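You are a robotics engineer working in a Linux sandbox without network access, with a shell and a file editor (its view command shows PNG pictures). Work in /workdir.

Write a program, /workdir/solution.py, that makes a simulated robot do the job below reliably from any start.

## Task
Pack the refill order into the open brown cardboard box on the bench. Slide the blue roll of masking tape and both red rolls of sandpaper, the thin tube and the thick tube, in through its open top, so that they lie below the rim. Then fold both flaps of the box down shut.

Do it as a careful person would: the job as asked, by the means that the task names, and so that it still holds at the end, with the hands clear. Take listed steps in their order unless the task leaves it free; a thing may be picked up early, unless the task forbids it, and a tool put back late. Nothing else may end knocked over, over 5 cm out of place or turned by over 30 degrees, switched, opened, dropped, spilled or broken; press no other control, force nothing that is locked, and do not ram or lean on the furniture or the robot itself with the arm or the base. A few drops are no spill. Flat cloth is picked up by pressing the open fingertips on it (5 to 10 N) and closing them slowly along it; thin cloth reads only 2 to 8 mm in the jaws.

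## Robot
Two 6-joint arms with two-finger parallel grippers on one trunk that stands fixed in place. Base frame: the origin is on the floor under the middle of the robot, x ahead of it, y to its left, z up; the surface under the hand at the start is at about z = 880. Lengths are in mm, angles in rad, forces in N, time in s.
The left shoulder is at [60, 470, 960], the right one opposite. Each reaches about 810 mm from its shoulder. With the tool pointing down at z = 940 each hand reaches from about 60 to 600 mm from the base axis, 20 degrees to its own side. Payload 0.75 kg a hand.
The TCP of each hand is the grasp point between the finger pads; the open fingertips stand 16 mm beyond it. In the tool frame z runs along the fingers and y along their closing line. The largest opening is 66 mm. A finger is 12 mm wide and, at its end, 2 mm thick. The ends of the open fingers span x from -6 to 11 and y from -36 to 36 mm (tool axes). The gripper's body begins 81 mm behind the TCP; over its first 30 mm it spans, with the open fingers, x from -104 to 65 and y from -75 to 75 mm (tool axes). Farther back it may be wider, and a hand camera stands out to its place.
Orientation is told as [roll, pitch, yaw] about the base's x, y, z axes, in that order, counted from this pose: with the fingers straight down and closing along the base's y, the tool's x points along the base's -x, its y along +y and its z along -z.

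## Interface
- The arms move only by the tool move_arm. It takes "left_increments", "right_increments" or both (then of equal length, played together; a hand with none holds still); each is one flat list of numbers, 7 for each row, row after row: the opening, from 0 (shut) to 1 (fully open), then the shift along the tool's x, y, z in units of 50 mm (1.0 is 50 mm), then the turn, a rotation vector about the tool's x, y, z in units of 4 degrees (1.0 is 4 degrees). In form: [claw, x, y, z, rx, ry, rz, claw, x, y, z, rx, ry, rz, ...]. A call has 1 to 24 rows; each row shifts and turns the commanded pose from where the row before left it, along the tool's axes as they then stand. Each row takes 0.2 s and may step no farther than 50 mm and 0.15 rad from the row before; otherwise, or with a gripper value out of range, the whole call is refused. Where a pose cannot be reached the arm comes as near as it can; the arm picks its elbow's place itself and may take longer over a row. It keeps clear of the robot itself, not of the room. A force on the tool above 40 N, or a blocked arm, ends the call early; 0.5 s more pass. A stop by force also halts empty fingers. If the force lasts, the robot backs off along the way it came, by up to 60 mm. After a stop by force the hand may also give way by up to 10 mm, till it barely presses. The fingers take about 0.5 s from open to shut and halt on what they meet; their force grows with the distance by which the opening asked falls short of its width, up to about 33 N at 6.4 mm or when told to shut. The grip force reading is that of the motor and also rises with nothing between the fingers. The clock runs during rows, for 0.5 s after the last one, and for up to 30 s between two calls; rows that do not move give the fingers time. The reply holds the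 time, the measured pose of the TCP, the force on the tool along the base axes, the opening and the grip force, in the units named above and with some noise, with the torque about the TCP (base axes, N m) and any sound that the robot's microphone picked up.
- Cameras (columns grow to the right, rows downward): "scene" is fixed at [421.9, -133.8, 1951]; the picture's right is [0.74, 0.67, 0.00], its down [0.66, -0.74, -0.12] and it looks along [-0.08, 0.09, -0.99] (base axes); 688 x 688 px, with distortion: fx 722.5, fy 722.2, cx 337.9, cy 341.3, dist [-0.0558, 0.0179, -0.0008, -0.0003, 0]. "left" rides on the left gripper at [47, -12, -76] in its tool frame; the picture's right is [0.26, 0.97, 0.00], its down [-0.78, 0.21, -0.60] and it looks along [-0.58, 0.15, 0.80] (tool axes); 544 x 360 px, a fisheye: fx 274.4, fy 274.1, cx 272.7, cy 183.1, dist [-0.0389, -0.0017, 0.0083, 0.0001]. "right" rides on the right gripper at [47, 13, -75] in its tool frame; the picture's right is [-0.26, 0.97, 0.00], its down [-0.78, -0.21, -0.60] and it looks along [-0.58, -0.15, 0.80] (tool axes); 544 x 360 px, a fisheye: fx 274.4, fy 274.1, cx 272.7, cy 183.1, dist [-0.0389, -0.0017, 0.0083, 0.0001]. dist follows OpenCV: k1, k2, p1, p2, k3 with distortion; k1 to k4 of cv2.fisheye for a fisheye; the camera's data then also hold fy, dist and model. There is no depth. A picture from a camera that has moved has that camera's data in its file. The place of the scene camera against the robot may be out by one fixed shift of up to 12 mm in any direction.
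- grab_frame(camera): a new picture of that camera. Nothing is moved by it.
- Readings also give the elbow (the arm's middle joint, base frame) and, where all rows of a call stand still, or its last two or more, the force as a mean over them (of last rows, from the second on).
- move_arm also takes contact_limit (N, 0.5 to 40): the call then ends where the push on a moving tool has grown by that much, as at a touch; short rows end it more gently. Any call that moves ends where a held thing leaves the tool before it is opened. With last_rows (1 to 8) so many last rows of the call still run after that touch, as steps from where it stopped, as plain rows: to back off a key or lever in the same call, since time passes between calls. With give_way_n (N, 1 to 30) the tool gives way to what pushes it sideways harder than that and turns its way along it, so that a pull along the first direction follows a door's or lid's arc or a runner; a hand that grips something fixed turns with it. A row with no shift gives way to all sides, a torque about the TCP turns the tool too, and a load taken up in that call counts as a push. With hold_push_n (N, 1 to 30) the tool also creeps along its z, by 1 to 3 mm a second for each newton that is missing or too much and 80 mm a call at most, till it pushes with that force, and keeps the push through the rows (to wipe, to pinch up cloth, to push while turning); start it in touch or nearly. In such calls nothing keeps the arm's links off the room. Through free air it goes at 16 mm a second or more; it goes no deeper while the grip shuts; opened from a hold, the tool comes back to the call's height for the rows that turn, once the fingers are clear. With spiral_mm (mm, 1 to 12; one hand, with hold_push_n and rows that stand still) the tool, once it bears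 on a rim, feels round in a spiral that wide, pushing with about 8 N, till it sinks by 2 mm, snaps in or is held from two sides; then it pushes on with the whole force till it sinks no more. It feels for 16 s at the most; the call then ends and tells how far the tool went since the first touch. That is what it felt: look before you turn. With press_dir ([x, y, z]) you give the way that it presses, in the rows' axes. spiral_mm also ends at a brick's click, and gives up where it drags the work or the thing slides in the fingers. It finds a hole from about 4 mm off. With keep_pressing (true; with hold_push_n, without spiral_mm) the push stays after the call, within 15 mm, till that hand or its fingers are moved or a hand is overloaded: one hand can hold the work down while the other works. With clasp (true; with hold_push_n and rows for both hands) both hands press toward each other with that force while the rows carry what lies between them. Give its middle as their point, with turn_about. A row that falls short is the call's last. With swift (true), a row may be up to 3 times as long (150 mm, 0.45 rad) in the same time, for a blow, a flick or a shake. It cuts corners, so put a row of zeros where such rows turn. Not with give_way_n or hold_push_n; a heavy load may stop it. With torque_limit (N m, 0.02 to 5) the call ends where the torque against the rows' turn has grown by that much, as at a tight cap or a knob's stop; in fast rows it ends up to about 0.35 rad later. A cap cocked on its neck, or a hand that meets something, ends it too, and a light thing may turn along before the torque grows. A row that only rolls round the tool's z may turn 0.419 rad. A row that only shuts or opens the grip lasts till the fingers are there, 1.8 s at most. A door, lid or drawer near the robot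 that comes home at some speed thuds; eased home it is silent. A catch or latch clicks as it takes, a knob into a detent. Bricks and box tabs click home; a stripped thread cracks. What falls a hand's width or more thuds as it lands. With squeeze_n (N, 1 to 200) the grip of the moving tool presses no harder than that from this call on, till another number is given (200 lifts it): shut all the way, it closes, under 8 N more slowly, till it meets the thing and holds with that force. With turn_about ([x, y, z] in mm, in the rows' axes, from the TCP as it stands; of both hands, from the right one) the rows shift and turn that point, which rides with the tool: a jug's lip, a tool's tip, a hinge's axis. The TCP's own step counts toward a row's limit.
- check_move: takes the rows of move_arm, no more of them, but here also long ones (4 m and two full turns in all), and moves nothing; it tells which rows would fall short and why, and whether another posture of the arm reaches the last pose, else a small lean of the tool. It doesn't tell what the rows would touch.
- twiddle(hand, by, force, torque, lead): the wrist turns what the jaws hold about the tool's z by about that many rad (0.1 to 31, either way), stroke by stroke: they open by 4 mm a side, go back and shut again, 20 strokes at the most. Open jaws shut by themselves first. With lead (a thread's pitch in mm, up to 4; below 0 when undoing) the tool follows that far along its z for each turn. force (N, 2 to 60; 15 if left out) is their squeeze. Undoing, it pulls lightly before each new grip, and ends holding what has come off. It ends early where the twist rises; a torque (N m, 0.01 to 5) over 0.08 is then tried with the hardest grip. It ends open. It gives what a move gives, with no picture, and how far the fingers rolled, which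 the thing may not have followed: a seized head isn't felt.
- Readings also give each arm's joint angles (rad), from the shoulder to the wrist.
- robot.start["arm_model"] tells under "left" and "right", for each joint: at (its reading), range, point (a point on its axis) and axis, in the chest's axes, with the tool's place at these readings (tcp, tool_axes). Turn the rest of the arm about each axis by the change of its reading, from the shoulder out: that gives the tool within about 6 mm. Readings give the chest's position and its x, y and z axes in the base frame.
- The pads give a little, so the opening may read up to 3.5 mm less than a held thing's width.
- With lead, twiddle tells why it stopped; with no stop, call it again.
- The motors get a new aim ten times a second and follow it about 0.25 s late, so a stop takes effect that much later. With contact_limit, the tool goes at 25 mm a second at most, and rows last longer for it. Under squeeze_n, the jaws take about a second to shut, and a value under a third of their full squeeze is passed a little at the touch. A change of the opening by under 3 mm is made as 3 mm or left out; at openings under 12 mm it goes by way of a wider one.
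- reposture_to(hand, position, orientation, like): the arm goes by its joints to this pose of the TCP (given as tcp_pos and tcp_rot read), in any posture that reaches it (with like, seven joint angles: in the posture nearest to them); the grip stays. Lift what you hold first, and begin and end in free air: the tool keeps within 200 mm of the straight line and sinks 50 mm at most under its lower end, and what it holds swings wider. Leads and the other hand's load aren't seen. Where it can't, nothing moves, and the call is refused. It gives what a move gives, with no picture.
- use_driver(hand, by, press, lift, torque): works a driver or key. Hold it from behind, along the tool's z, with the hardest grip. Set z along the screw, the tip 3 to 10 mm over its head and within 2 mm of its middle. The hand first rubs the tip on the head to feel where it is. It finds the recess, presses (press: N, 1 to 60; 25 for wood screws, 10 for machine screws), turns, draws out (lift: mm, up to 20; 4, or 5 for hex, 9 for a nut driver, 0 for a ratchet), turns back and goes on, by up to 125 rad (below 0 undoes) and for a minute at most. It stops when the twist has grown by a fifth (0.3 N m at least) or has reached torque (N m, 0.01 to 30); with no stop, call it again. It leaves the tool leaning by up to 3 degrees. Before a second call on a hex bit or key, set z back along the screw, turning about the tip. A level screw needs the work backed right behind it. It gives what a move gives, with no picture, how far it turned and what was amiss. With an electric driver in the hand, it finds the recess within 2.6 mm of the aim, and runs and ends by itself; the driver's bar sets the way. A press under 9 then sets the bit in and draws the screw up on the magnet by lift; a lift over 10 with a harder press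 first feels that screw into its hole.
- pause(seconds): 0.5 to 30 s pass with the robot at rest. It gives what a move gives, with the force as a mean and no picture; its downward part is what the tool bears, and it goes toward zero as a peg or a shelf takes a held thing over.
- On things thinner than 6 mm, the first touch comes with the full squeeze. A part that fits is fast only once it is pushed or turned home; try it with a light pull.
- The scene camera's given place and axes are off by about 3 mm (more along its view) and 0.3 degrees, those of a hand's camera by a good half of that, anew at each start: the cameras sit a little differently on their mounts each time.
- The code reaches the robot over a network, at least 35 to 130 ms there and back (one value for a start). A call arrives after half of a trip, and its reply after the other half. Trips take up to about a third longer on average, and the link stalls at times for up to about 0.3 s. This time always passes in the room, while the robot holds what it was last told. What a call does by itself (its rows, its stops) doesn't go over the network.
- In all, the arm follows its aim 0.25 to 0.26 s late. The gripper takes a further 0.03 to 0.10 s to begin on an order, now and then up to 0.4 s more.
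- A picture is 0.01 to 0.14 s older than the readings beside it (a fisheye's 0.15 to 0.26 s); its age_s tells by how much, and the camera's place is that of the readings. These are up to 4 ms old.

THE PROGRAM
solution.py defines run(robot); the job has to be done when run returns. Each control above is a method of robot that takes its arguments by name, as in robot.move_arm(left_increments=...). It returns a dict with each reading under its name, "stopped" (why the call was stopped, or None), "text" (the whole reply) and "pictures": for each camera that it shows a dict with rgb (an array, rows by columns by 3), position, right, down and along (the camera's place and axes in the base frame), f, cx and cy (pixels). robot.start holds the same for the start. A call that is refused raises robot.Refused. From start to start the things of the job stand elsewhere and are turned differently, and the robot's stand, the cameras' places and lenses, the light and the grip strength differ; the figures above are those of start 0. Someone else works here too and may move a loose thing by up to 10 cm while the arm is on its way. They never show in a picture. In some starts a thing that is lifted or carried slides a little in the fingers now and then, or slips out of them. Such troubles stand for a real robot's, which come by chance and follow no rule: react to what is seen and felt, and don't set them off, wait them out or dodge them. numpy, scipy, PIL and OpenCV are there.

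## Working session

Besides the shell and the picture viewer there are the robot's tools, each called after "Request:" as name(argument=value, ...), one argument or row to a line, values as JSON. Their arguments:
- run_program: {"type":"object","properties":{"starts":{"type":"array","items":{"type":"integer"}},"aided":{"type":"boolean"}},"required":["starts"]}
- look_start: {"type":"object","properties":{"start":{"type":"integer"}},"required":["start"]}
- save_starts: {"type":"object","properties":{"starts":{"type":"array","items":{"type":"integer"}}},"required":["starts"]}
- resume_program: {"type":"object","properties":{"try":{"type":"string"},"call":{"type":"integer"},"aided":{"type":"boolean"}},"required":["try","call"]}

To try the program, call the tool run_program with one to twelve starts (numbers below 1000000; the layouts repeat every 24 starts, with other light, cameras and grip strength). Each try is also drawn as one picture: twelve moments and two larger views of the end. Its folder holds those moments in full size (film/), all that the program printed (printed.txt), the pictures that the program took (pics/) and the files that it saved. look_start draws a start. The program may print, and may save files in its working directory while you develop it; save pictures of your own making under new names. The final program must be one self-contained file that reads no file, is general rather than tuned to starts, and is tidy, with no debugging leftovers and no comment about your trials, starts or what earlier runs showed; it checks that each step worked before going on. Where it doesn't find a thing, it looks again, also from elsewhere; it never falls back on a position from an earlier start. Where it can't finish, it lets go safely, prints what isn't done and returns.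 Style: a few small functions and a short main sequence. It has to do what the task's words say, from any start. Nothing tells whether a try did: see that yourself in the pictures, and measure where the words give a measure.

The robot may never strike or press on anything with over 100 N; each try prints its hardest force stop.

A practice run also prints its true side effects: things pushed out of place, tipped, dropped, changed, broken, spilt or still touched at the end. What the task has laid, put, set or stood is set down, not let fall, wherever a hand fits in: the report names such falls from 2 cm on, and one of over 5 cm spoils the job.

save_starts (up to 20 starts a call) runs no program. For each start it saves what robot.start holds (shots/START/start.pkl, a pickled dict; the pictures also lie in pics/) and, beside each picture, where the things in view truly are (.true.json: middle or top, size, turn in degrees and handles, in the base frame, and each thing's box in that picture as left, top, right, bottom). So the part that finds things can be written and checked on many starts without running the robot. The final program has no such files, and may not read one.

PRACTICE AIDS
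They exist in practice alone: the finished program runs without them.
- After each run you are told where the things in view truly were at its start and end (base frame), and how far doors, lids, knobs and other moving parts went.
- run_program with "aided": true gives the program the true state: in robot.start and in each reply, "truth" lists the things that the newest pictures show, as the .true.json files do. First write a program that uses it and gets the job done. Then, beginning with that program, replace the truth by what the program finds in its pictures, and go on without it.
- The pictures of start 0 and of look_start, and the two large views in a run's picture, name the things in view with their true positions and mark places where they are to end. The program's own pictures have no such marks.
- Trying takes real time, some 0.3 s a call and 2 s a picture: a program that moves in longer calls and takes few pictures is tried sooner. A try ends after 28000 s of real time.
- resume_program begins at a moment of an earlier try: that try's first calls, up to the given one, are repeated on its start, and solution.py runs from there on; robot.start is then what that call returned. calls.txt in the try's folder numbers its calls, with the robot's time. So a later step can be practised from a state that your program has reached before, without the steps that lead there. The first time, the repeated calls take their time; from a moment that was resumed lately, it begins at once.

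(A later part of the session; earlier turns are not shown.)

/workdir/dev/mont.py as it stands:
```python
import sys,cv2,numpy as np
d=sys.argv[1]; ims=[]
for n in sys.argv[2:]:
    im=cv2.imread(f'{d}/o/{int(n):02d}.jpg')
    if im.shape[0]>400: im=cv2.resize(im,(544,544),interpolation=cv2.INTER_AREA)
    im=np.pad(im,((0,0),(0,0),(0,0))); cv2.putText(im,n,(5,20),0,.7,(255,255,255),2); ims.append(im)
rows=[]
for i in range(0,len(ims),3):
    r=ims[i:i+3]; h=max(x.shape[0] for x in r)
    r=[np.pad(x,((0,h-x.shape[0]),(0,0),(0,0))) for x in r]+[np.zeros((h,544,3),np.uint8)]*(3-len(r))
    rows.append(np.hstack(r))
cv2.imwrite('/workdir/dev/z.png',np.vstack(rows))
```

```bash
cd /workdir && awk '$1>=826 && $1<=862' runs/019_start56/log.txt | cut -c1-200; echo; awk '$1>=1197 && $1<=1320' runs/019_start56/log.txt | grep -v "found\|  cal"| cut -c1-200;  python dev/mont.py runs/019_start56 47 52 53 78 80 82
```

```text
 826.2   refit pic 52 thick [ 586.8 -343.1  892.2] axis [96. 30.  0.] by [ 0.9 -1.9 -7.8] [-0.   0.  -0.8] matched 0.45 of 0.57 OK
 828.3   go r [ 613. -313.  955.] err [ 1.9 -1.7 -7.8] dq [-0.2  1.3 -0.9 -0.1  0.4 -0.5] lag [ 0.3  2.5 -0.5  0.1  0.3 -0.3] F [19.4, 8.8, 4.4] gap 65.5 el 0.65
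 829.4   refit pic 53 thick [ 585.7 -342.3  894.5] axis [96. 30.  0.] by [-1.   0.9  2.3] [-0. -0. -0.] matched 0.40 of 0.53 OK
 831.4   go r [ 627. -320.  917.] err [-0.3  8.1  1.3] dq [ 0.7  0.4 -0.9  0.2  0.3 -0.2] lag [ 1.   1.1 -1.2  0.1  0.6 -0.4] F [3.0, 5.8, 7.9] gap 64.8 el 0.70
 832.6   go r [ 625. -320.  909.] err [-1.3  7.6  1.6] dq [ 0.6 -0.5  0.6  0.3 -0.8 -0. ] lag [ 1.6  0.6 -0.5  0.2 -0.5 -0.3] F [18.0, 15.7, 12.5] gap 64.4 el 0.73
 833.7   go r [ 625. -321.  908.] err [-0.9  7.6  7.4] dq [ 0.6 -0.6 -0.3  0.6  0.1  0.1] lag [ 2.1  0.  -0.2  0.5 -0.7 -0.2] F [-19.0, 0.8, 5.3] gap 64.4 el 0.71
 834.9   go r [ 625. -321.  908.] err [-0.8  7.4  7.1] dq [ 0.5 -0.6 -0.5  0.7  0.2  0.1] lag [ 2.6 -0.5 -0.9  0.6 -0.6 -0.2] F [-0.1, 13.2, 13.6] gap 64.0 el 0.71
 836.1   go r [ 625. -321.  908.] err [-0.4  7.4  9.9] dq [ 0.5 -0.9 -0.5  0.7  0.1  0.1] lag [ 3.1 -1.4 -1.4  0.8 -0.7 -0.2] F [-2.2, 14.5, 19.9] gap 64.0 el 0.71
 837.2   go r [ 625. -321.  908.] err [-0.3  7.5  9.8] dq [ 0.5 -0.9 -0.5  0.7  0.1  0.1] lag [ 3.6 -2.1 -1.8  1.5 -0.7 -0.2] F [12.7, 22.9, 28.0] gap 64.0 el 0.71
 838.3   text move_arm stopped in row 3 (right hand): the force on the tool passed its limit at 40 N (the readings are from after the
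 842.9   text move_arm stopped in row 13 (right hand): the force on the tool passed its limit at 40 N (the readings are from after th
 847.0   text move_arm stopped in row 13 (right hand): the force on the tool passed its limit at 40 N (the readings are from after th
 847.8 PRINT Setback: the right arm is held back.
 847.8 == survey
 855.6   go r [ 280. -491. 1149.] err [ -8.3 -13.3  -5.2] dq [-3.4 -0.6  1.6 -0.1  0.7  0.1] lag [ 0.3  1.3 -0.2 -0.3  0.   0. ] F [9.4, 0.3, 7.2] gap 65.5 el 1.48
 855.6   box pic 54 [473.9  62.9 880. ] 0.1 [115.   87.5] 0.64 0.9s

1197.5   grip r 0 37.7 11.5
1199.4   text move_arm stopped in row 7 (right hand): the force on the tool passed its limit at 40 N (the readings are from after the
1203.0   text move_arm stopped in row 11 (right hand): the force on the tool passed its limit at 40 N (the readings are from after th
1206.5   text move_arm stopped in row 12 (right hand): the force on the tool passed its limit at 40 N (the readings are from after th
1207.3 PRINT Setback: the right arm is held back.
1207.3 == survey
1215.5   go r [ 281. -504. 1150.] err [ -9.4 -26.   -4.6] dq [-5.9 -0.7  1.4 -0.9  0.8  0.1] lag [ 0.4  1.   0.1 -0.3 -0.5  0.2] F [10.4, 0.0, 7.1] gap 38.5 el 1.47
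1215.5   TRUE thick ([233.0, -484.0, 1134.0], 68.0, 74)
1215.5   box pic 75 [473.9  62.9 880. ] 0.1 [115.   87.5] 0.64 1.0s
1223.1   go l [ 408.  149. 1169.] err [-0.9 -2.3 -0.4] dq [-0.2  0.3 -0.3 -0.2  0.2  0.3] lag [0.1 1.1 0.  0.2 0.8 0.6] F [-8.2, 6.9, -4.7] gap 38.5 el 0.57
1224.2   TRUE thick ([231.0, -484.0, 1133.0], 68.0, 74)
1230.0   go l [ 389.  124. 1166.] err [ 4.6 -1.8 -3.1] dq [ 0.4  0.4  0.  -0.2 -0.8  0.3] lag [ 0.5  1.4  0.  -0.6  0.1  0.5] F [2.7, -2.8, 2.8] gap 38.5 el 0.57
1238.8   go l [ 293.  480. 1155.] err [ 1.6  1.6 -0.4] dq [ 0.3  0.4 -0.2  0.1  0.   0.1] lag [-0.2  2.4 -0.9  0.4 -0.1  0.7] F [10.6, 0.0, 7.0] gap 38.5 el 1.45
1247.3   go r [ 428.  -68. 1105.] err [  9.1   7.2 -40.3] dq [ 0.1  3.8  0.7 -0.2 -0.4  0.7] lag [ 0.  -0.1  0.7 -0.3 -0.2  0.1] F [2.1, 1.2, 5.7] gap 37.0 el 0.55
1248.4   TRUE thick ([382.0, -69.0, 1091.0], 98.0, 80)
1248.4   TRUE packing box front flap 115.6
1248.4   refit pic 78 thick [ 380.4  -73.2 1090.4] axis [98. 16. 13.] by [ 7.3 -1.4  4.1] [ -1.7 -13.3   4.2] matched 0.31 of 0.54 OK
1258.5   go r [ 328.  -28. 1135.] err [  4.9   5.9 -35.9] dq [-0.1  3.   1.5 -0.7  0.3 -0. ] lag [-0.  -0.2  0.9  0.1 -0.3  0.2] F [0.7, -0.8, 3.0] gap 37.0 el 0.64
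1259.6   TRUE thick ([335.0, -72.0, 1118.0], 155.0, 78)
1259.6   TRUE packing box front flap 115.7
1259.6   refit pic 79 thick [ 334.3  -77.8 1115.4] axis [-11.  95.  31.] by [ 5.3  2.4 -5.3] [  0.8 -10.   -4. ] matched 0.34 of 0.58 OK
1269.9   go r [ 290. -499. 1154.] err [ -1.  -22.2  -0.5] dq [-5.9  0.   0.1  0.5  0.1 -0.6] lag [-0.3  1.   0.1  0.2 -0.2 -0.5] F [9.6, -0.4, 6.4] gap 36.3 el 1.45
1269.9   flaps [115.   87.5] -> [115.   87.5] 5 1.5s
1279.2   go r [ 289. -478. 1153.] err [-1.5 -1.  -1.1] dq [-0.7 -0.1  0.4  0.5  0.1 -0.3] lag [-0.8  0.9  0.4  0.2 -0.1 -0.2] F [7.1, -1.1, 3.2] gap 36.3 el 1.46
1279.2 == pack the thick sandpaper tube
1279.2   plan thick r 1.63 at [37.1 -4.3] [-85.9  34.4   7.7] -38.0 walls [24. 12. 35.] things -8 strain 0.00 pickcost 0.00 3.7s
1291.0   go r [ 500.    0. 1095.] err [ -1.   10.5 -33.1] dq [0.6 2.8 0.1 0.  0.1 0.5] lag [-0.1  0.3  0.8  0.1 -0.1  0. ] F [-13.3, -15.9, -7.5] gap 36.3 el 0.70
1292.0   TRUE thick ([498.0, 56.0, 1106.0], 6.0, 106)
1292.0   refit pic 80 thick [ 495.4   49.5 1104.6] axis [ 15. -94. -30.] by [-3.2 -1.1  4.2] [-0.   7.   1.2] matched 0.35 of 0.55 OK
1292.0   plan thick r 2.37 at [29.1 -0.6] [-72.8  34.4  23.5] -22.0 walls [24. 11. 32.] things -13 strain 0.00 pickcost 0.00 0.4s
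1292.0   TRUE thick ([498.0, 57.0, 1106.0], 6.0, 106)
1292.0   box pic 81 [473.4  62.1 880. ] 0.0 [115.   87.5] 0.66 1.0s
1292.0 == set_down right 
1299.5   go r [ 554.  -36. 1080.] err [ 44.9 -41.7   2.8] dq [-5.2  0.3 -0.5 -0.5 -0.7 -0.3] lag [-0.3 -1.6  0.3 -0.3 -0.9 -0.1] F [-4.2, -6.0, 11.3] gap 36.6 el 0.57
1302.1   go r [ 514.    9. 1012.] err [  1.1  -1.5 -26. ] dq [-0.1  1.9  0.3  0.   0.5 -0. ] lag [-0.2  0.3  0.4  0.2 -0.4  0.1] F [-3.9, -5.1, 0.6] gap 36.3 el 0.59
1303.5   go r [514.  14. 974.] err [ -1.8   0.3 -17.1] dq [ 0.1  1.1  0.5  0.1  0.1 -0.4] lag [-0.   0.2  0.8  0.3 -0.  -0.3] F [-12.1, -13.5, -1.3] gap 36.3 el 0.59
1305.0   go r [516.  16. 967.] err [-0.6  2.1 16.3] dq [ 0.1 -1.2 -0.3  0.2 -0.1 -0.7] lag [-0.  -1.4  0.5  0.4 -0.1 -0.6] F [-14.4, -16.1, 10.5] gap 36.3 el 0.58
1306.2   go r [516.  16. 967.] err [-0.2  2.2 16.3] dq [ 0.2 -1.1 -0.4  0.  -0.1 -0.6] lag [ 0.1 -2.   0.1  0.2 -0.1 -0.4] F [7.7, 9.4, 27.5] gap 36.3 el 0.57
1307.5   go r [539.  -5. 968.] err [ 23.  -19.   16.6] dq [-2.7 -1.1 -0.3  0.5 -0.6  0.8] lag [ 1.6 -2.7 -0.2  0.7 -0.7  0.9] F [-4.9, 7.2, 24.7] gap 36.3 el 0.58
1307.5 PRINT Setback: something is in the way of the right hand.
1307.5 == survey
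1319.9   go r [ 289. -489. 1152.] err [ -0.7 -13.9  -2.6] dq [-3.7  0.   0.4  0.3 -0.1 -0. ] lag [-0.1  1.   0.2 -0.  -0.4 -0.2] F [8.6, 0.7, 5.7] gap 34.8 el 1.46
1319.9   TRUE thin ([519.0, 85.0, 897.0], 24.0, 90)
1319.9   TRUE thick ([240.0, -478.0, 1144.0], 76.0, 77)
1319.9   TRUE masking tape ([583.0, 145.0, 896.0], -12.0, 180)
1319.9   TRUE packing box front flap 200.0
1319.9   TRUE packing box back flap 26.0
1319.9   box pic 82 [555.1  72.2 880. ] 8.2 [115.   87.5] 0.45 0.5s
1319.9   box pic 82 [555.1  72.2 880. ] 8.2 [115.   87.5] 0.45 1.0s
1319.9   box pic 82 [555.1  72.2 880. ] 8.2 [115.   87.5] 0.45 1.8s
```

View /workdir/dev/z.png

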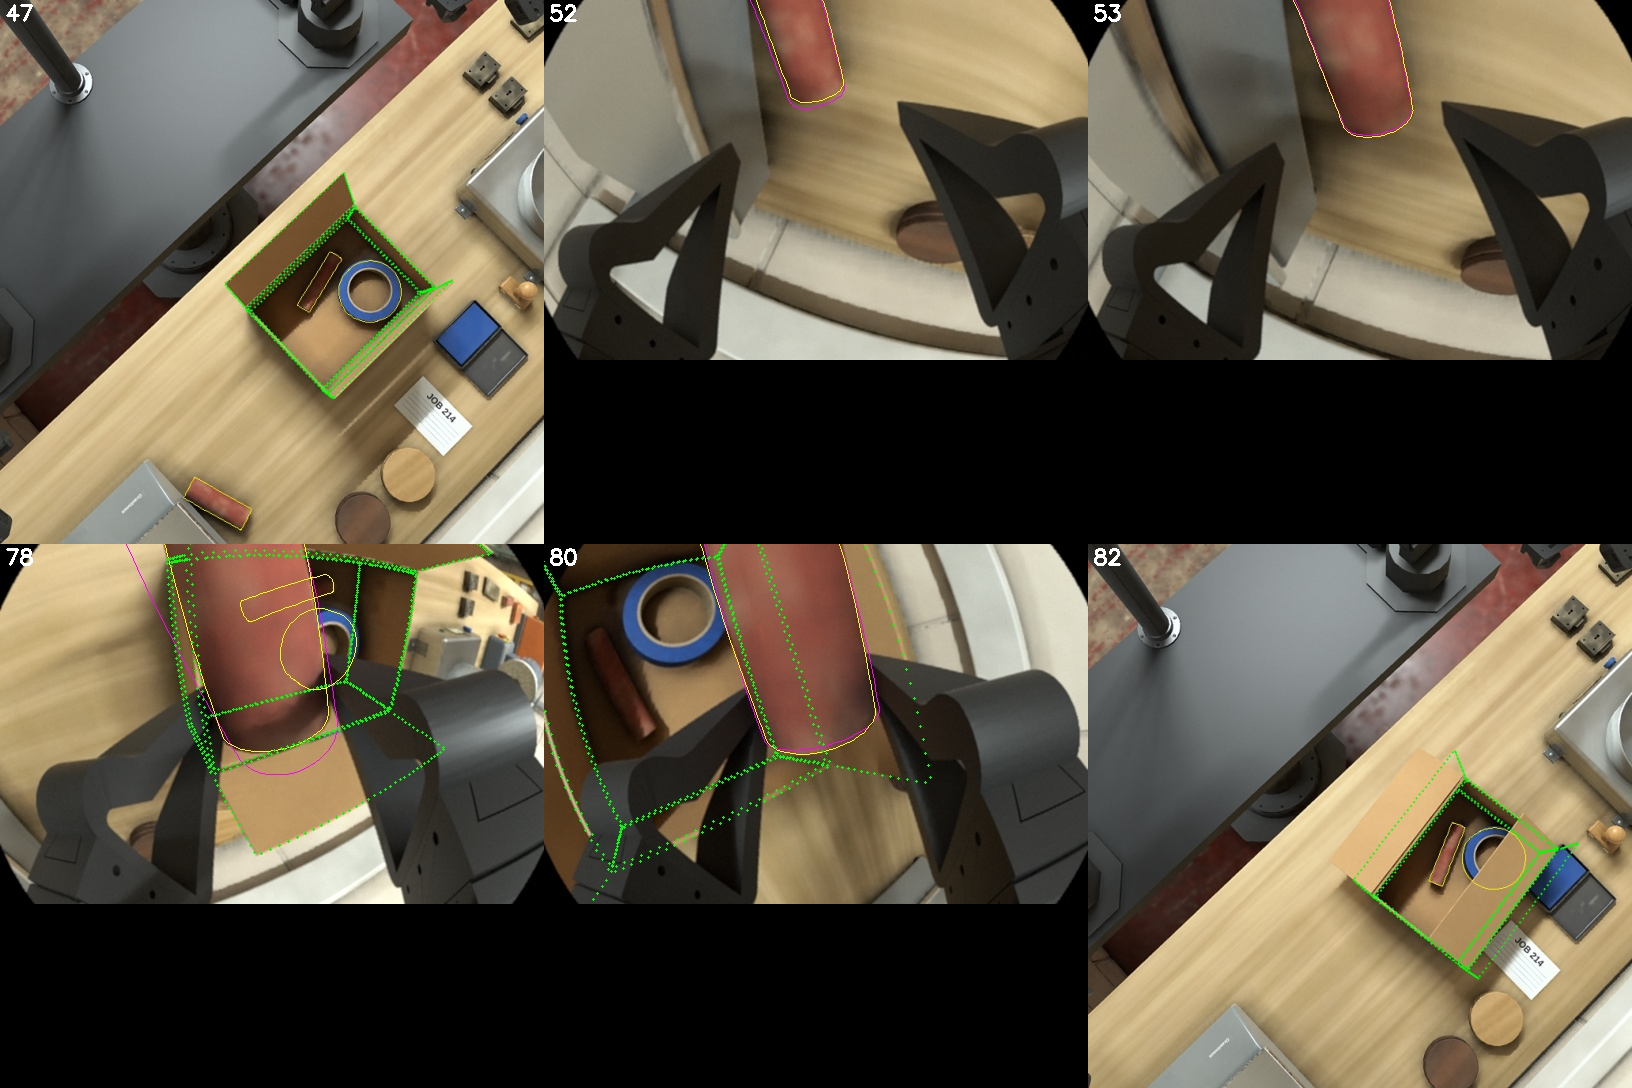

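```bash
cd /workdir; wc -l src/*.py; cat dev/mk.sh; cat src/5_job.py
```

```text
  228 src/1_geometry.py
  372 src/2_vision.py
  223 src/3_arm.py
  222 src/4_plan.py
  239 src/5_job.py
 1284 total
#!/bin/bash
cd /workdir
python - "$1" <<'PY'
import sys,glob
s='\n\n'.join(open(f).read().rstrip('\n')+'\n' for f in sorted(glob.glob('src/*.py')))
if sys.argv[1]=='debug': s+=open('dev/debug.py').read()
open('solution.py','w').write(s); compile(s,'solution.py','exec')
PY
# ------------------------------------------------------------------ the job

ATTEMPTS = 6
FRESH_LAYOUTS = 16
SHUT = np.radians(4)
FLAPS = {FRONT: 'the front flap', BACK: 'the back flap'}


class Job:
    """The robot, what it knows of the bench, and its actions."""

    def __init__(self, robot):
        self.robot = robot
        self.arms = [Arm(robot, 'left'), Arm(robot, 'right')]
        self.scene = self.front = self.target = None
        self.ways, self.sources, self.folding = {}, {}, False

    def travel(self, arm, joints):
        arm.go(plan_path(self.scene, arm, joints) if self.scene else joints)

    def park(self, arm):
        if np.abs(arm.joints - PARK).max() > 0.1:
            self.travel(arm, PARK)

    def scene_view(self):
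        view = View(self.robot.grab_frame(camera='scene')['pictures']['scene'])
        for arm in self.arms:
            if arm.load:
                view.blank(arm.load, arm.load_pose)
        return view

    def hand_view(self, arm):
        """A view from the hand, which also tells how its load now sits in the fingers."""
        view = arm.look()
        if arm.load:
            held = refit_thing(view, self.scene.box, arm.load, arm.load_pose, arm.pose, [8, 1.5, 7, 0.07, 0.15, 0.04])
            if held is not None:
                arm.grasp = inverse(held) @ arm.pose
            view.blank(arm.load, arm.load_pose)
        return view

    def look_at(self, arm, target, swing=0.0):
        self.travel(arm, viewpoint(self.scene, arm, target, swing, 2 * swing))
        return self.hand_view(arm)

    def locate_box(self):
        """Look for the box where it was, then all over the scene picture, then from the hands."""
        view = self.scene_view()
        box, share = track_box(view, self.scene.box) if self.scene else (None, 0)
        if share < FAIR_SHARE + 0.1:
            box, share = max((box, share), find_box(view), key=lambda fit: fit[1])
        for arm in self.arms:
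            if share < FAIR_SHARE:
                self.travel(arm, PARK - [arm.side, 0, 0, 0, 0, 0])
                glimpse, _ = find_box(arm.look())
                self.park(arm)
                view = self.scene_view()
                box, share = track_box(view, glimpse)
        if share < FAIR_SHARE:
            raise Setback('the box is not in sight')
        return box, view

    def locate_things(self, views):
        """Look for the things in these views, then all over the bench.

        A packed thing that shows nowhere else is hidden in the box; for others, a faint match is the last resort.
        """
        def missing():
            return [thing for thing in THINGS if thing not in places and not self.holder(thing)]

        def find(least):
            for thing, pose in places.items():
                views[-1].blank(thing, pose)
            places.update(find_things(views, self.scene.box, missing(), self.front, least))

        places, self.front = {}, max(view.bench_front() for view in views)
        find(0.45)
        for arm in self.arms:
            for x, y in ((450, 300), (650, 250), (500, 550)):
                if missing():
                    views.append(self.look_at(arm, np.array([x, y * arm.side, BENCH])))
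                    find(0.45)
            self.park(arm)
        places |= {thing: self.scene.places[thing] for thing in missing() if self.scene.is_packed(thing)}
        find(0.25)
        self.scene.places = places

    def survey(self):
        """Find the box, its flaps and the things, and let each arm measure its errors on the box."""
        for arm in self.arms:
            self.park(arm)
        box, *views = self.locate_box()
        robot_balls = np.vstack([balls for arm in self.arms for balls in arm.balls(arm.joints, MAX_GAP)])
        places = self.scene.places_with(box) if self.scene else {}
        self.scene = Scene(box, Clutter(views[0], robot_balls), places)
        for arm in self.arms:
            arm.forget()
            for swing in (0.6, -0.6):
                view = self.look_at(arm, origin(box.pose) + [0, 0, 70], swing)
                if arm.calibrate(view, box) > FAIR_SHARE:
                    views.append(view)
            self.park(arm)
        self.scene.box = fit_flaps(views, box)
        if not self.folding:
            self.locate_things(views)

    def check_box(self):
        box, _ = track_box(self.scene_view(), self.scene.box)
        if length(box.edges() - self.scene.box.edges()).max() > 6:
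            raise Setback('the box has moved')

    def holder(self, thing):
        return next((arm for arm in self.arms if arm.load is thing), None)

    def arm_for(self, thing):
        return self.holder(thing) or min(self.arms, key=lambda arm: length(origin(self.scene.places[thing] - arm.shoulder)))

    def plan(self, thing, fresh=0):
        """Choose the thing's place in the box, with room left for those still to come; returns its grasp."""
        rest = [other for other in self.unpacked() if other in self.scene.places]
        transfers = [Transfer(self.scene, self.arm_for(other), other) for other in dict.fromkeys([thing] + rest)]
        self.ways |= plan_layout(transfers, self.ways, fresh)
        self.target, grasp = transfers[0].poses(self.ways[thing])
        return grasp

    def line_up(self, arm, thing):
        """Plan the grasp and come up to it, looking on the way; false if the thing turns out to be elsewhere."""
        arm.grasp = self.plan(thing, fresh=FRESH_LAYOUTS)
        sources, costs = pick_options(self.scene, arm, thing, arm.grasp, 72)
        if self.scene.is_packed(thing) and costs.min() > 1.5:
            raise Setback(f'{thing.name} fell into the box, where the fingers cannot get at it')
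        source = sources[np.argmin(costs)]
        arm.grip(thing.opening)
        self.travel(arm, arm.solve(source @ arm.grasp @ shift(z=-STANDOFFS[0])))
        for back in (*STANDOFFS[1:], 0):
            spread = [9, 9, 5, 0, 0, 0.12 * is_lying(source)]
            seen = refit_thing(arm.look(), self.scene.box, thing, source, shift(*origin(source)), spread)
            if seen is None or seen[X, 3] < self.front:
                raise Setback(f'{thing.name} is no longer where it was')
            self.scene.places[thing], source, surprise = seen, seen, length(origin(seen - source))
            if surprise > 20:
                return False
            arm.go(arm.solve(source @ arm.grasp @ shift(z=-back)) + 0.03 * LIFT, pace=20)
        return True

    def pick(self, arm, thing):
        self.sources.pop(thing, None)
        if not any(self.line_up(arm, thing) for _ in range(3)):
            raise Setback(f'{thing.name} does not stay in its place')
        arm.descend(arm.solve(self.scene.places[thing] @ arm.grasp), (0.015, 0.005, 0.0))
        arm.relax()
        arm.grip(0, squeeze_n=thing.squeeze)
        if not thing.fills(arm.gap):
            arm.grip(thing.opening)
            raise Setback(f'the fingers missed {thing.name}')
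        arm.load, self.sources[thing] = thing, self.scene.places.pop(thing)
        arm.go(arm.joints + 0.1 * LIFT, pace=15)

    def set_down(self, arm, target):
        thing, joints = arm.load, arm.solve(target @ arm.grasp)
        self.travel(arm, joints + 0.24 * LIFT)
        arm.descend(joints, (0.18, 0.11, 0.05, 0.015, 0.0), slack=THIN.width)
        arm.relax()
        self.scene.places[thing], arm.load = arm.load_pose, None
        del self.sources[thing]
        arm.grip(thing.width + PLAY)
        arm.go(arm.joints + 0.22 * LIFT, pace=20)

    def pack(self, thing):
        if not self.holder(thing) and thing not in self.scene.places:
            raise Setback(f'{thing.name} is not in sight')
        arm = self.arm_for(thing)
        if arm.load:
            self.plan(thing, fresh=FRESH_LAYOUTS)
        else:
            self.pick(arm, thing)
        self.travel(arm, arm.solve(self.target @ arm.grasp) + 0.32 * LIFT)
        arm.calibrate(self.hand_view(arm), self.scene.box)
        self.plan(thing)
        self.check_box()
        self.set_down(arm, self.target)

    def fold(self, flap):
        box, self.folding = self.scene.box, True
        (_, way), arm = min(((plan_fold(self.scene, arm, flap), arm) for arm in self.arms), key=lambda plan: plan[0][0])
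        arm.grip(0)
        entry = arm.solve(fold_pose(box, flap, way, box.flaps[flap], 1.0))
        self.travel(arm, entry + 0.16 * LIFT)
        self.check_box()
        arm.descend(entry, (0.08, 0.0))
        arm.go(arm.solve(fold_pose(box, flap, way, np.linspace(max(box.flaps[flap], 0.2), 0.2, 20))))
        for angle in (0.0, -0.05, -0.09, -0.13):
            joints = arm.solve(fold_pose(box, flap, way, angle))
            arm.go(joints, pace=1.5)
            if angle and arm.height_over(joints) > 4:
                break
        self.scene.box = box.with_flap(flap, 0.0)
        arm.go(arm.joints + 0.12 * LIFT, pace=15)

    def unpacked(self):
        """The things not yet laid in the box, a held one first; one that fell in is to be laid down anew."""
        things = [thing for thing in THINGS if thing in self.sources or not (self.scene and self.scene.is_packed(thing))]
        return sorted(things, key=lambda thing: not self.holder(thing))

    def open_flaps(self):
        return [flap for flap in FLAPS if not self.scene or self.scene.box.flaps[flap] > SHUT]

    def next_steps(self):
        return [(self.pack, thing) for thing in self.unpacked()] or [(self.fold, flap) for flap in self.open_flaps()]

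    def clear_hand(self, arm):
        if arm.load:
            self.set_down(arm, shift(z=RELEASE_HEIGHT) @ self.sources[arm.load])
        self.park(arm)

    def attempt(self, action, *arguments):
        """Whether the action went through."""
        try:
            action(*arguments)
        except (Setback, self.robot.Refused) as setback:
            print(f'Setback: {setback}.')
            return False
        return True


def run(robot):
    job, tried = Job(robot), Counter()
    for _ in range(ATTEMPTS * (len(THINGS) + len(FLAPS))):
        if job.attempt(job.survey):
            steps = [step for step in job.next_steps() if tried[step] < ATTEMPTS]
            if not steps:
                break
            tried[steps[0]] += 1
            job.attempt(*steps[0])
    for arm in job.arms:
        job.attempt(job.clear_hand, arm)
    undone = [f'{thing.name} is not in the box' for thing in job.unpacked()]
    undone += [f'{FLAPS[flap]} is not shut' for flap in job.open_flaps()]
    print(f"Not done: {'; '.join(undone)}." if undone else 'Done: all three things are in the box and both flaps are shut.')
```

```bash
cd /workdir; cat src/3_arm.py; cat src/1_geometry.py
```

```text
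# ------------------------------------------------------------------ the arms

UPPER_ARM, FOREARM, HAND, KINK = 305.85, 300.0, 199.8, 0.196
MAX_GAP, FINGERTIP = 66.0, 16.0
DOWN = turn(Y, np.pi)
JOINT_LOW = np.array([-1.7, -1.5, 0.37, -2.95, 0.3, -2.95])
JOINT_HIGH = np.array([1.7, 1.35, 2.6, 2.95, 2.0, 2.95])
JOINT_PLAY = np.array([0.003, 0.003, 0.005, 0.012, 0.009, 0.015])
LIFT = np.array([0, -1.0, 0, 0, 0, 0])
PARK = np.array([0, -0.2, 1.45, 0, 1.85, 0])


def tool_axes(azimuth, tilt, roll=0.0):
    """Fingers that point down, leaned by the tilt toward the azimuth and rolled about themselves."""
    return turn(Z, azimuth) @ turn(Y, -tilt) @ DOWN @ turn(Z, roll)


def chain(shoulder, joints):
    """The poses of the forearm, at the elbow, and of the tool."""
    q = np.moveaxis(joints, -1, 0)
    forearm = shoulder @ turn(Z, q[0]) @ turn(Y, q[1]) @ shift(z=UPPER_ARM) @ turn(Y, q[2])
    return forearm, forearm @ shift(z=FOREARM) @ turn(Z, q[3]) @ turn(Y, q[4]) @ turn(Z, q[5]) @ shift(z=HAND)


def solve(shoulder, tool):
    """The joints for a tool pose; the elbow's bend is negative where it is out of reach."""
    x, y, z = np.moveaxis(origin(tool @ shift(z=-HAND)) - origin(shoulder), -1, 0)
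    cosine = (x * x + y * y + z * z - UPPER_ARM ** 2 - FOREARM ** 2) / (2 * UPPER_ARM * FOREARM)
    bend = np.arccos(np.clip(cosine, -1, 1))
    waist = np.arctan2(y, x)
    pitch = np.arctan2(np.hypot(x, y), z) - np.arctan2(FOREARM * np.sin(bend), UPPER_ARM + FOREARM * np.cos(bend))
    wrist = turn(Y, -pitch - bend) @ turn(Z, -waist) @ tool
    return np.stack([waist, pitch, bend - 3 * np.maximum(cosine - 1, 0), np.arctan2(wrist[..., 1, 2], wrist[..., 0, 2]),
                     np.arccos(np.clip(wrist[..., 2, 2], -1, 1)), np.arctan2(wrist[..., 2, 1], -wrist[..., 2, 0])], -1)


def strain(joints):
    """How far the joints are beyond their comfortable range, in which the wrist is never straight."""
    return np.sum(np.maximum(JOINT_LOW - joints, 0) + np.maximum(joints - JOINT_HIGH, 0), -1)


def finger_balls(gap):
    slices = [(14, 5, 0, 3), (2, 8, 0, 8), (-10, 13, 0, 14), (-24, 19, 1, 20), (-38, 25, 3, 25), (-50, 28, 4, 27),
              (-65, 20, 5, 27)]
    return np.array([[2 + u * (half - 0.4 * (outer - inner)), v * (gap + inner + outer) / 2, z, (outer - inner) / 2]
                     for z, half, inner, outer in slices for u in (-1, 1) for v in (-1, 1)])


def body_balls(side):
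    rail = [[u * x, y, -88, 13] for y, x in [(-65, 13), (-45, 16), (-24, 20), (0, 22), (24, 20), (45, 16), (65, 13)]
            for u in (-1, 1)]
    mount = [[x, y, z, 13] for x, z in [(-100, -122), (-93, -104), (-70, -126), (-68, -112)] for y in (-12, 12)]
    camera = [[55, -12 * side, -82, 13], [40, 0, -88, 10], [-45, 0, -124, 15]]
    return np.array(rail + mount + camera + [[0, 0, z, 36] for z in (-120, -145, -170, -200)], float)


def moved(pose, balls):
    """Spheres, as rows of x, y, z and radius, carried to one pose or to many."""
    centres = carry(pose, balls[:, :3])
    return np.concatenate([centres, np.broadcast_to(balls[:, 3:], centres.shape[:-1] + (1,))], -1)


class Arm:
    """Moves one arm by its joints, making up for their lag and for the errors of their readings."""
    FIRST_DOUBT = np.diag(np.concatenate([np.radians([1.2, 0.8, 1.2, 3, 2.5, 3]), [8, 8, 2]]) ** 2)

    def __init__(self, robot, name):
        self.robot, self.name, self.side = robot, name, 1 if name == 'left' else -1
        self.shoulder = shift(60, 470 * self.side, 960)
        self.errors = np.zeros(9)
        self.doubt = self.FIRST_DOUBT
        self.lags = np.radians([[0.4, 1.8, 0.6, 0.5, -0.2, 0.4], [-0.4, 0.0, -0.8, -0.5, 0.8, -0.4]])
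        self.opening, self.load, self.grasp = MAX_GAP, None, None
        self.read(robot.start)
        self.anchor()

    def anchor(self):
        """Command the arm to where it stands, so that its command is known."""
        position, orientation, angles = (self.reply[f'{self.name}_{key}'] for key in ('tcp_pos', 'tcp_rot', 'joint angles'))
        self.command = solve(self.shoulder, self.read_pose)
        self.read(self.robot.reposture_to(hand=self.name, position=position, orientation=orientation, like=angles))

    def read(self, reply):
        angles = np.array(reply[f'{self.name}_joint angles'])[[0, 1, 3, 4, 5, 6]]
        self.reading = angles * [-self.side, 1, 1, -self.side, 1, -self.side] + [0, KINK, -KINK, 0, 0, 0]
        self.read_pose = shift(*reply[f'{self.name}_tcp_pos']) @ DOWN
        self.read_pose[:3, :3] = Rotation.from_euler('xyz', reply[f'{self.name}_tcp_rot']).as_matrix() @ DOWN[:3, :3]
        self.gap, self.reply = reply[f'{self.name}_finger_gap'], reply

    @property
    def joints(self):
        return self.reading + self.errors[:6]

    def correction(self, errors):
        """What turns a pose as the arm reads it now into the true one, given these errors."""
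        true = chain(shift(*np.moveaxis(errors[..., 6:], -1, 0)) @ self.shoulder, self.reading + errors[..., :6])[1]
        return true @ inverse(chain(self.shoulder, self.reading)[1])

    @property
    def pose(self):
        return self.correction(self.errors) @ self.read_pose

    @property
    def load_pose(self):
        return self.pose @ inverse(self.grasp)

    def chain(self, joints):
        return chain(shift(*self.errors[6:]) @ self.shoulder, joints)

    def solve(self, tool):
        return solve(shift(*self.errors[6:]) @ self.shoulder, tool)

    def balls(self, joints, gap):
        """The spheres of the fingers, and those of the rest of the hand and the forearm."""
        forearm, tool = self.chain(joints)
        link = np.array([[0, 0, z, 40] for z in np.linspace(60, FOREARM - 30, 6)])
        return moved(tool, finger_balls(gap)), np.concatenate([moved(tool, body_balls(self.side)), moved(forearm, link)], -2)

    def send(self, path, **options):
        """Command these joints, one set a row; returns why the rows were stopped, if they were."""
        poses = chain(self.shoulder, np.vstack([self.command, path]))[1]
        steps = np.round(step_between(poses[:-1], poses[1:]) / np.repeat([50, np.radians(4)], 3), 8)
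        rows = np.column_stack([np.full(len(steps), self.opening / MAX_GAP), steps])
        self.read(self.robot.move_arm(**{f'{self.name}_increments': rows.ravel().tolist()}, **options))
        self.command = path[-1]
        reason = self.reply['stopped']
        if reason:
            self.anchor()
        if self.load and not self.load.fills(self.gap):
            lost, self.load = self.load, None
            raise Setback(f'{lost.name} slipped out of the fingers')
        return reason

    def play(self, path):
        """Send a path of any length. Friction alone can stop the arm, so it goes on unless it is stuck."""
        stops = []
        while len(path):
            rows, path = path[:24], path[24:]
            if self.send(rows):
                stops.append(origin(self.pose))
                if len(stops) > 8 or np.sum(length(np.array(stops) - stops[-1]) < 4) > 2:
                    raise Setback(f'the {self.name} arm is held back')
                rest = np.vstack([rows[np.argmin(length(rows - self.command)):], path])
                path = np.vstack([self.between(self.command, rest[0], 8.0), rest[1:]])

    def between(self, start, end, pace, ease=True):
        """The joints for rows that step no farther than the pace, less at the ends and with a straight elbow."""
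        def part(count):
            share = np.linspace(0, 1, count + 1)[:, None]
            return start + (end - start) * (share - ease * np.sin(2 * np.pi * share) / 10)
        poses = chain(self.shoulder, part(40))[1]
        steps = step_between(poses[:-1], poses[1:])
        pace = min(pace, 45 * max(min(start[2], end[2]), JOINT_LOW[2]))
        rate = max(length(steps[:, :3]).max() / pace, length(steps[:, 3:]).max() / min(0.14, pace / 200))
        return part(int(40 * rate + 0.99))[1:]

    def go(self, goals, pace=40.0):
        """Go through these joints; each joint's command leads by the lag it last had on that way."""
        path, here, lag, ways = self.command[None], self.reading, self.reading - self.command, {}
        for goal in np.atleast_2d(goals) - self.errors[:6]:
            start, here = here, np.where(np.abs(goal - here) > JOINT_PLAY, goal, here)
            for joint in np.flatnonzero(here != start):
                ways[joint] = int(here[joint] > start[joint])
                lag[joint] = self.lags[ways[joint], joint]
            path = np.vstack([path, self.between(path[-1], start - lag, 45.0, ease=False),
                              self.between(start - lag, here - lag, pace)])
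        self.play(path[1:])
        for joint, way in ways.items():
            self.lags[way, joint] += np.clip(self.reading[joint] - self.command[joint] - lag[joint], -0.012, 0.012)

    def descend(self, joints, lifts, slack=0.0):
        """Come down to the joints by the shoulder, in stages that set the other joints right.

        Meeting something is a setback, unless that happens within the slack of the end.
        """
        for goal in joints + np.outer(lifts, LIFT):
            for allowed in (0, 5, 9):
                if self.height_over(goal) > allowed:
                    self.go(goal, pace=14)
            if self.height_over(goal) > 10:
                if self.height_over(joints) < slack:
                    return
                raise Setback(f'something is in the way of the {self.name} hand')

    def height_over(self, joints):
        return (self.pose - self.chain(joints)[1])[Z, 3]

    def relax(self):
        """Stop pressing on whatever the hand has touched."""
        self.play(self.between(self.command, self.reading - self.lags.mean(0), 45.0, ease=False))

    def grip(self, opening, **options):
        self.opening = opening
        self.send(self.command[None], **options)

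    def look(self):
        self.read(self.robot.pause(seconds=0.5))
        return View(self.robot.grab_frame(camera=self.name)['pictures'][self.name], self.correction(self.errors))

    def forget(self):
        """Let the errors fade a little, since they change with posture and load."""
        self.errors, self.doubt = 0.9 * self.errors, 0.81 * self.doubt + 0.19 * self.FIRST_DOUBT

    def calibrate(self, view, box):
        """Update the errors from a view of the box and set the view right; returns the share of edges matched.

        An empty hand also searches more widely, in case an earlier view has misled it.
        """
        tool = self.pose
        slopes = step_between(tool, self.correction(self.errors + 1e-4 * np.eye(9)) @ self.read_pose).T / 1e-4
        fits = []
        for wide in [False] * 4 + [True] * (0 if self.load else 2):
            doubt = self.doubt + wide * self.FIRST_DOUBT
            spread = slopes @ doubt @ slopes.T + np.diag(np.repeat([1.5, 0.006], 3) ** 2)
            step, information, share = fit_box(view, box, box.edges(), lambda s: tool @ inverse(tool @ nudge(s)), spread)
            fits.append((share - 0.1 * wide, share, doubt, spread, step, information))
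        _, share, doubt, spread, step, information = max(fits, key=lambda fit: fit[0])
        if share > FAIR_SHARE:
            gain = doubt @ slopes.T @ inverse(spread)
            self.errors = self.errors + gain @ step
            self.doubt = doubt - gain @ (spread - inverse(inverse(spread) + information)) @ gain.T
        view.pose = tool @ nudge(step) @ inverse(tool) @ view.pose
        return share
"""Pack the tape roll and both sanding sleeves into the cardboard box, then fold its flaps shut.

The scene camera finds the box, the things and the clutter. Each arm measures its own joint errors
by looking at the box. Grasps, set-downs and paths are searched for against a model of the hand,
and the hand camera checks each of them from close by. Lengths are in mm, angles in rad, and
poses are 4 x 4 matrices in the base frame.
"""
from collections import Counter
from dataclasses import dataclass, replace
from functools import cached_property
from itertools import combinations, product

import cv2
import numpy as np
from scipy import ndimage
from scipy.spatial import KDTree
from scipy.spatial.transform import Rotation

BENCH = 880.0
HALF_X, HALF_Y, RIM, WALL, FLAP = 100.0, 130.0, 100.0, 3.5, 100.0
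FRONT, BACK = 0, 1
X, Y, Z = 0, 1, 2
RNG = np.random.default_rng(0)


class Setback(Exception):
    """A step did not work out; the robot has to look again before it goes on."""


# ------------------------------------------------------------------ geometry

def turn(axis, angle):
    angle = np.asarray(angle, float)
    i, j = (axis + 1) % 3, (axis + 2) % 3
    pose = np.tile(np.eye(4), angle.shape + (1, 1))
    pose[..., i, i] = pose[..., j, j] = np.cos(angle)
    pose[..., j, i], pose[..., i, j] = np.sin(angle), -np.sin(angle)
    return pose


def shift(x=0.0, y=0.0, z=0.0):
    offset = np.stack(np.broadcast_arrays(x, y, z), -1)
    pose = np.tile(np.eye(4), offset.shape[:-1] + (1, 1))
    pose[..., :3, 3] = offset
    return pose


def nudge(step):
    """The pose of a shift and a rotation vector, six numbers."""
    pose = shift(step[..., 0], step[..., 1], step[..., 2])
    pose[..., :3, :3] = Rotation.from_rotvec(step[..., 3:]).as_matrix()
    return pose


def step_between(start, end):
    """The shift and rotation vector from one pose to another, in the axes of the first."""
    change = inverse(start) @ end
    return np.concatenate([origin(change), Rotation.from_matrix(change[..., :3, :3]).as_rotvec()], -1)


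def inverse(pose):
    return np.linalg.inv(pose)


def origin(pose):
    return pose[..., :3, 3]


def carry(pose, points):
    return points @ np.swapaxes(pose[..., :3, :3], -1, -2) + origin(pose)[..., None, :]


def length(vectors):
    return np.sqrt(np.einsum('...i,...i', vectors, vectors))


def is_lying(pose):
    return abs(pose[Z, Z]) < 0.7


def block_distance(*beyond):
    """Signed distance from a block, given how far a point lies beyond it along each axis."""
    outside = np.sqrt(sum(np.maximum(b, 0) ** 2 for b in beyond))
    return outside + np.minimum(np.maximum.reduce(beyond), 0)


def search(score, samples, rounds, elite):
    """The best of the samples, evolved toward the highest score(samples, progress)."""
    jitter, count = samples.std(0), 12 * elite
    for progress in np.linspace(0, 1, rounds):
        best = samples[np.argsort(-score(samples, progress))[:elite]]
        drift = best[RNG.integers(elite, size=count)] - best[RNG.integers(elite, size=count)]
        noise = RNG.normal(size=drift.shape) * jitter * 0.25 * 0.04 ** progress
        samples = np.vstack([best, np.repeat(best, 12, 0) + drift * RNG.uniform(0, 0.7, (count, 1)) + noise])
    return best[0]


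def minimise(cost, mean, spread, bounds, rounds=45, count=80):
    """The least cost near the mean and its parameters, by drawing from an adapting normal distribution."""
    covariance, least, best = np.diag(np.square(spread)), np.inf, mean
    weights = np.log((count // 4 + 0.5) / np.arange(1, count // 4 + 1))
    weights /= weights.sum()
    for _ in range(rounds):
        samples = np.clip(np.vstack([best, RNG.multivariate_normal(mean, covariance, count)]), *bounds)
        costs = cost(samples)
        order = np.argsort(costs)[:len(weights)]
        least, best, steps = costs[order[0]], samples[order[0]], samples[order] - mean
        mean = mean + weights @ steps
        covariance = 0.75 * covariance + 0.25 * steps.T * weights @ steps + 0.1 * np.outer(*[weights @ steps] * 2)
    return least, best


# ------------------------------------------------------------------ the box and the things

def hinge(flap, angle):
    """A flap's axes in the box's: x runs from the hinge to the free edge, z out of its outer face."""
    return turn(Z, np.pi * flap) @ shift(-HALF_X - 1, 0, RIM + 2) @ turn(Y, -angle)


@dataclass(frozen=True)
class Box:
    """Its pose lies in the middle of its bottom, x toward the back flap; shut flaps are at angle 0."""
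    pose: np.ndarray
    flaps: tuple

    def hinge(self, flap):
        return hinge(flap, self.flaps[flap])

    def panels(self):
        """The walls and flaps as (pose in the box's axes, half sizes)."""
        inset = WALL / 2
        walls = [(shift(s * (HALF_X - inset), 0, RIM / 2), (inset, HALF_Y, RIM / 2)) for s in (-1, 1)]
        walls += [(shift(0, s * (HALF_Y - inset), RIM / 2), (HALF_X, inset, RIM / 2)) for s in (-1, 1)]
        return walls + [(self.hinge(f) @ shift(FLAP / 2), (FLAP / 2, HALF_Y, 1.0)) for f in (FRONT, BACK)]

    def hides(self, points, eye):
        hidden = np.zeros(points.shape[:-1], bool)
        for pose, half in self.panels():
            local = inverse(self.pose @ pose)
            start = carry(local, points)
            way = carry(local, eye[None]) - start + 1e-9
            middle, reach = -start / way, np.abs((np.array(half) - 0.3) / way)
            enter, leave = (middle - reach).max(-1), (middle + reach).min(-1)
            hidden |= (enter < leave) & (enter > 0) & (enter < 1)
        return hidden

    def wall_distance(self, points):
        x, y, z = np.moveaxis(carry(inverse(self.pose), points), -1, 0)
        ring = block_distance(np.abs(x) - HALF_X + WALL / 2, np.abs(y) - HALF_Y + WALL / 2)
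        return block_distance(np.abs(ring) - WALL / 2, z - RIM)

    def flap_distance(self, flap, points):
        x, y, z = np.moveaxis(carry(inverse(self.pose @ self.hinge(flap)), points), -1, 0)
        return block_distance(np.abs(x - FLAP / 2) - FLAP / 2, np.abs(y) - HALF_Y, np.abs(z) - 1.5)

    def distance(self, points):
        return np.minimum.reduce([self.wall_distance(points)] + [self.flap_distance(f, points) for f in (FRONT, BACK)])

    def body_edges(self):
        edges = []
        for inset in (0.0, WALL):
            corners = np.array([[1, 1], [1, -1], [-1, -1], [-1, 1]]) * [HALF_X - inset, HALF_Y - inset]
            for a, b in zip(corners, np.roll(corners, 1, 0)):
                edges += [([*a, inset], [*b, inset]), ([*a, RIM], [*b, RIM]), ([*a, inset], [*a, RIM])]
        return carry(self.pose, np.array(edges))

    def flap_edges(self, flap):
        corners = np.array([[3, -1, 0], [FLAP, -1, 0], [FLAP, 1, 0], [3, 1, 0]]) * [1, HALF_Y, 1]
        return carry(self.pose @ self.hinge(flap), np.stack([corners[:-1], corners[1:]], 1))

    def edges(self):
        return np.concatenate([self.body_edges(), self.flap_edges(FRONT), self.flap_edges(BACK)])

    def with_flap(self, flap, angle):
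        return replace(self, flaps=tuple(angle if f == flap else self.flaps[f] for f in (FRONT, BACK)))


@dataclass(frozen=True)
class Thing:
    """A round thing; its pose lies in its middle, z along its axis. The jaws close on its width."""
    name: str
    colour: str
    radius: float
    height: float
    width: float
    opening: float
    squeeze: float

    @property
    def is_ring(self):
        return self.width < self.radius

    def fills(self, gap):
        """Whether shut jaws with this gap hold it; the pads and a card tube give a little."""
        return -11 < gap - self.width < 6

    def distance(self, pose, points):
        x, y, z = np.moveaxis(carry(inverse(pose), points), -1, 0)
        out = np.hypot(x, y) - self.radius
        if self.is_ring:
            out = np.abs(out + self.width / 2) - self.width / 2
        return block_distance(out, np.abs(z) - self.height / 2)

    def extent(self, pose, direction):
        """How far it reaches from its middle along a unit direction."""
        along = np.abs(pose[..., :3, Z] @ direction)
        return along * self.height / 2 + np.sqrt(np.maximum(1 - along ** 2, 0)) * self.radius

    def resting(self, x, y, yaw, lying, floor=BENCH):
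        level = floor + (self.radius if lying else self.height / 2)
        return shift(x, y, level) @ turn(Z, yaw) @ turn(Y, np.pi / 2 * lying)

    def balls(self):
        """Spheres (x, y, z, radius) that fill it."""
        if self.is_ring:
            around, size = np.linspace(0, 2 * np.pi, 16, endpoint=False), self.height / 2
            return np.array([[(self.radius - size) * np.cos(a), (self.radius - size) * np.sin(a), 0, size]
                             for a in around])
        end = self.height / 2 - self.radius / 2
        return np.array([[0, 0, z, self.radius] for z in np.linspace(-end, end, 7)])


TAPE = Thing('the roll of masking tape', 'blue', 56.0, 25.0, 18.0, 50.0, 32.0)
THIN = Thing('the thin sandpaper tube', 'red', 13.0, 115.0, 26.0, 56.0, 14.0)
THICK = Thing('the thick sandpaper tube', 'red', 20.0, 115.0, 40.0, 66.0, 14.0)
THINGS = (TAPE, THIN, THICK)
```

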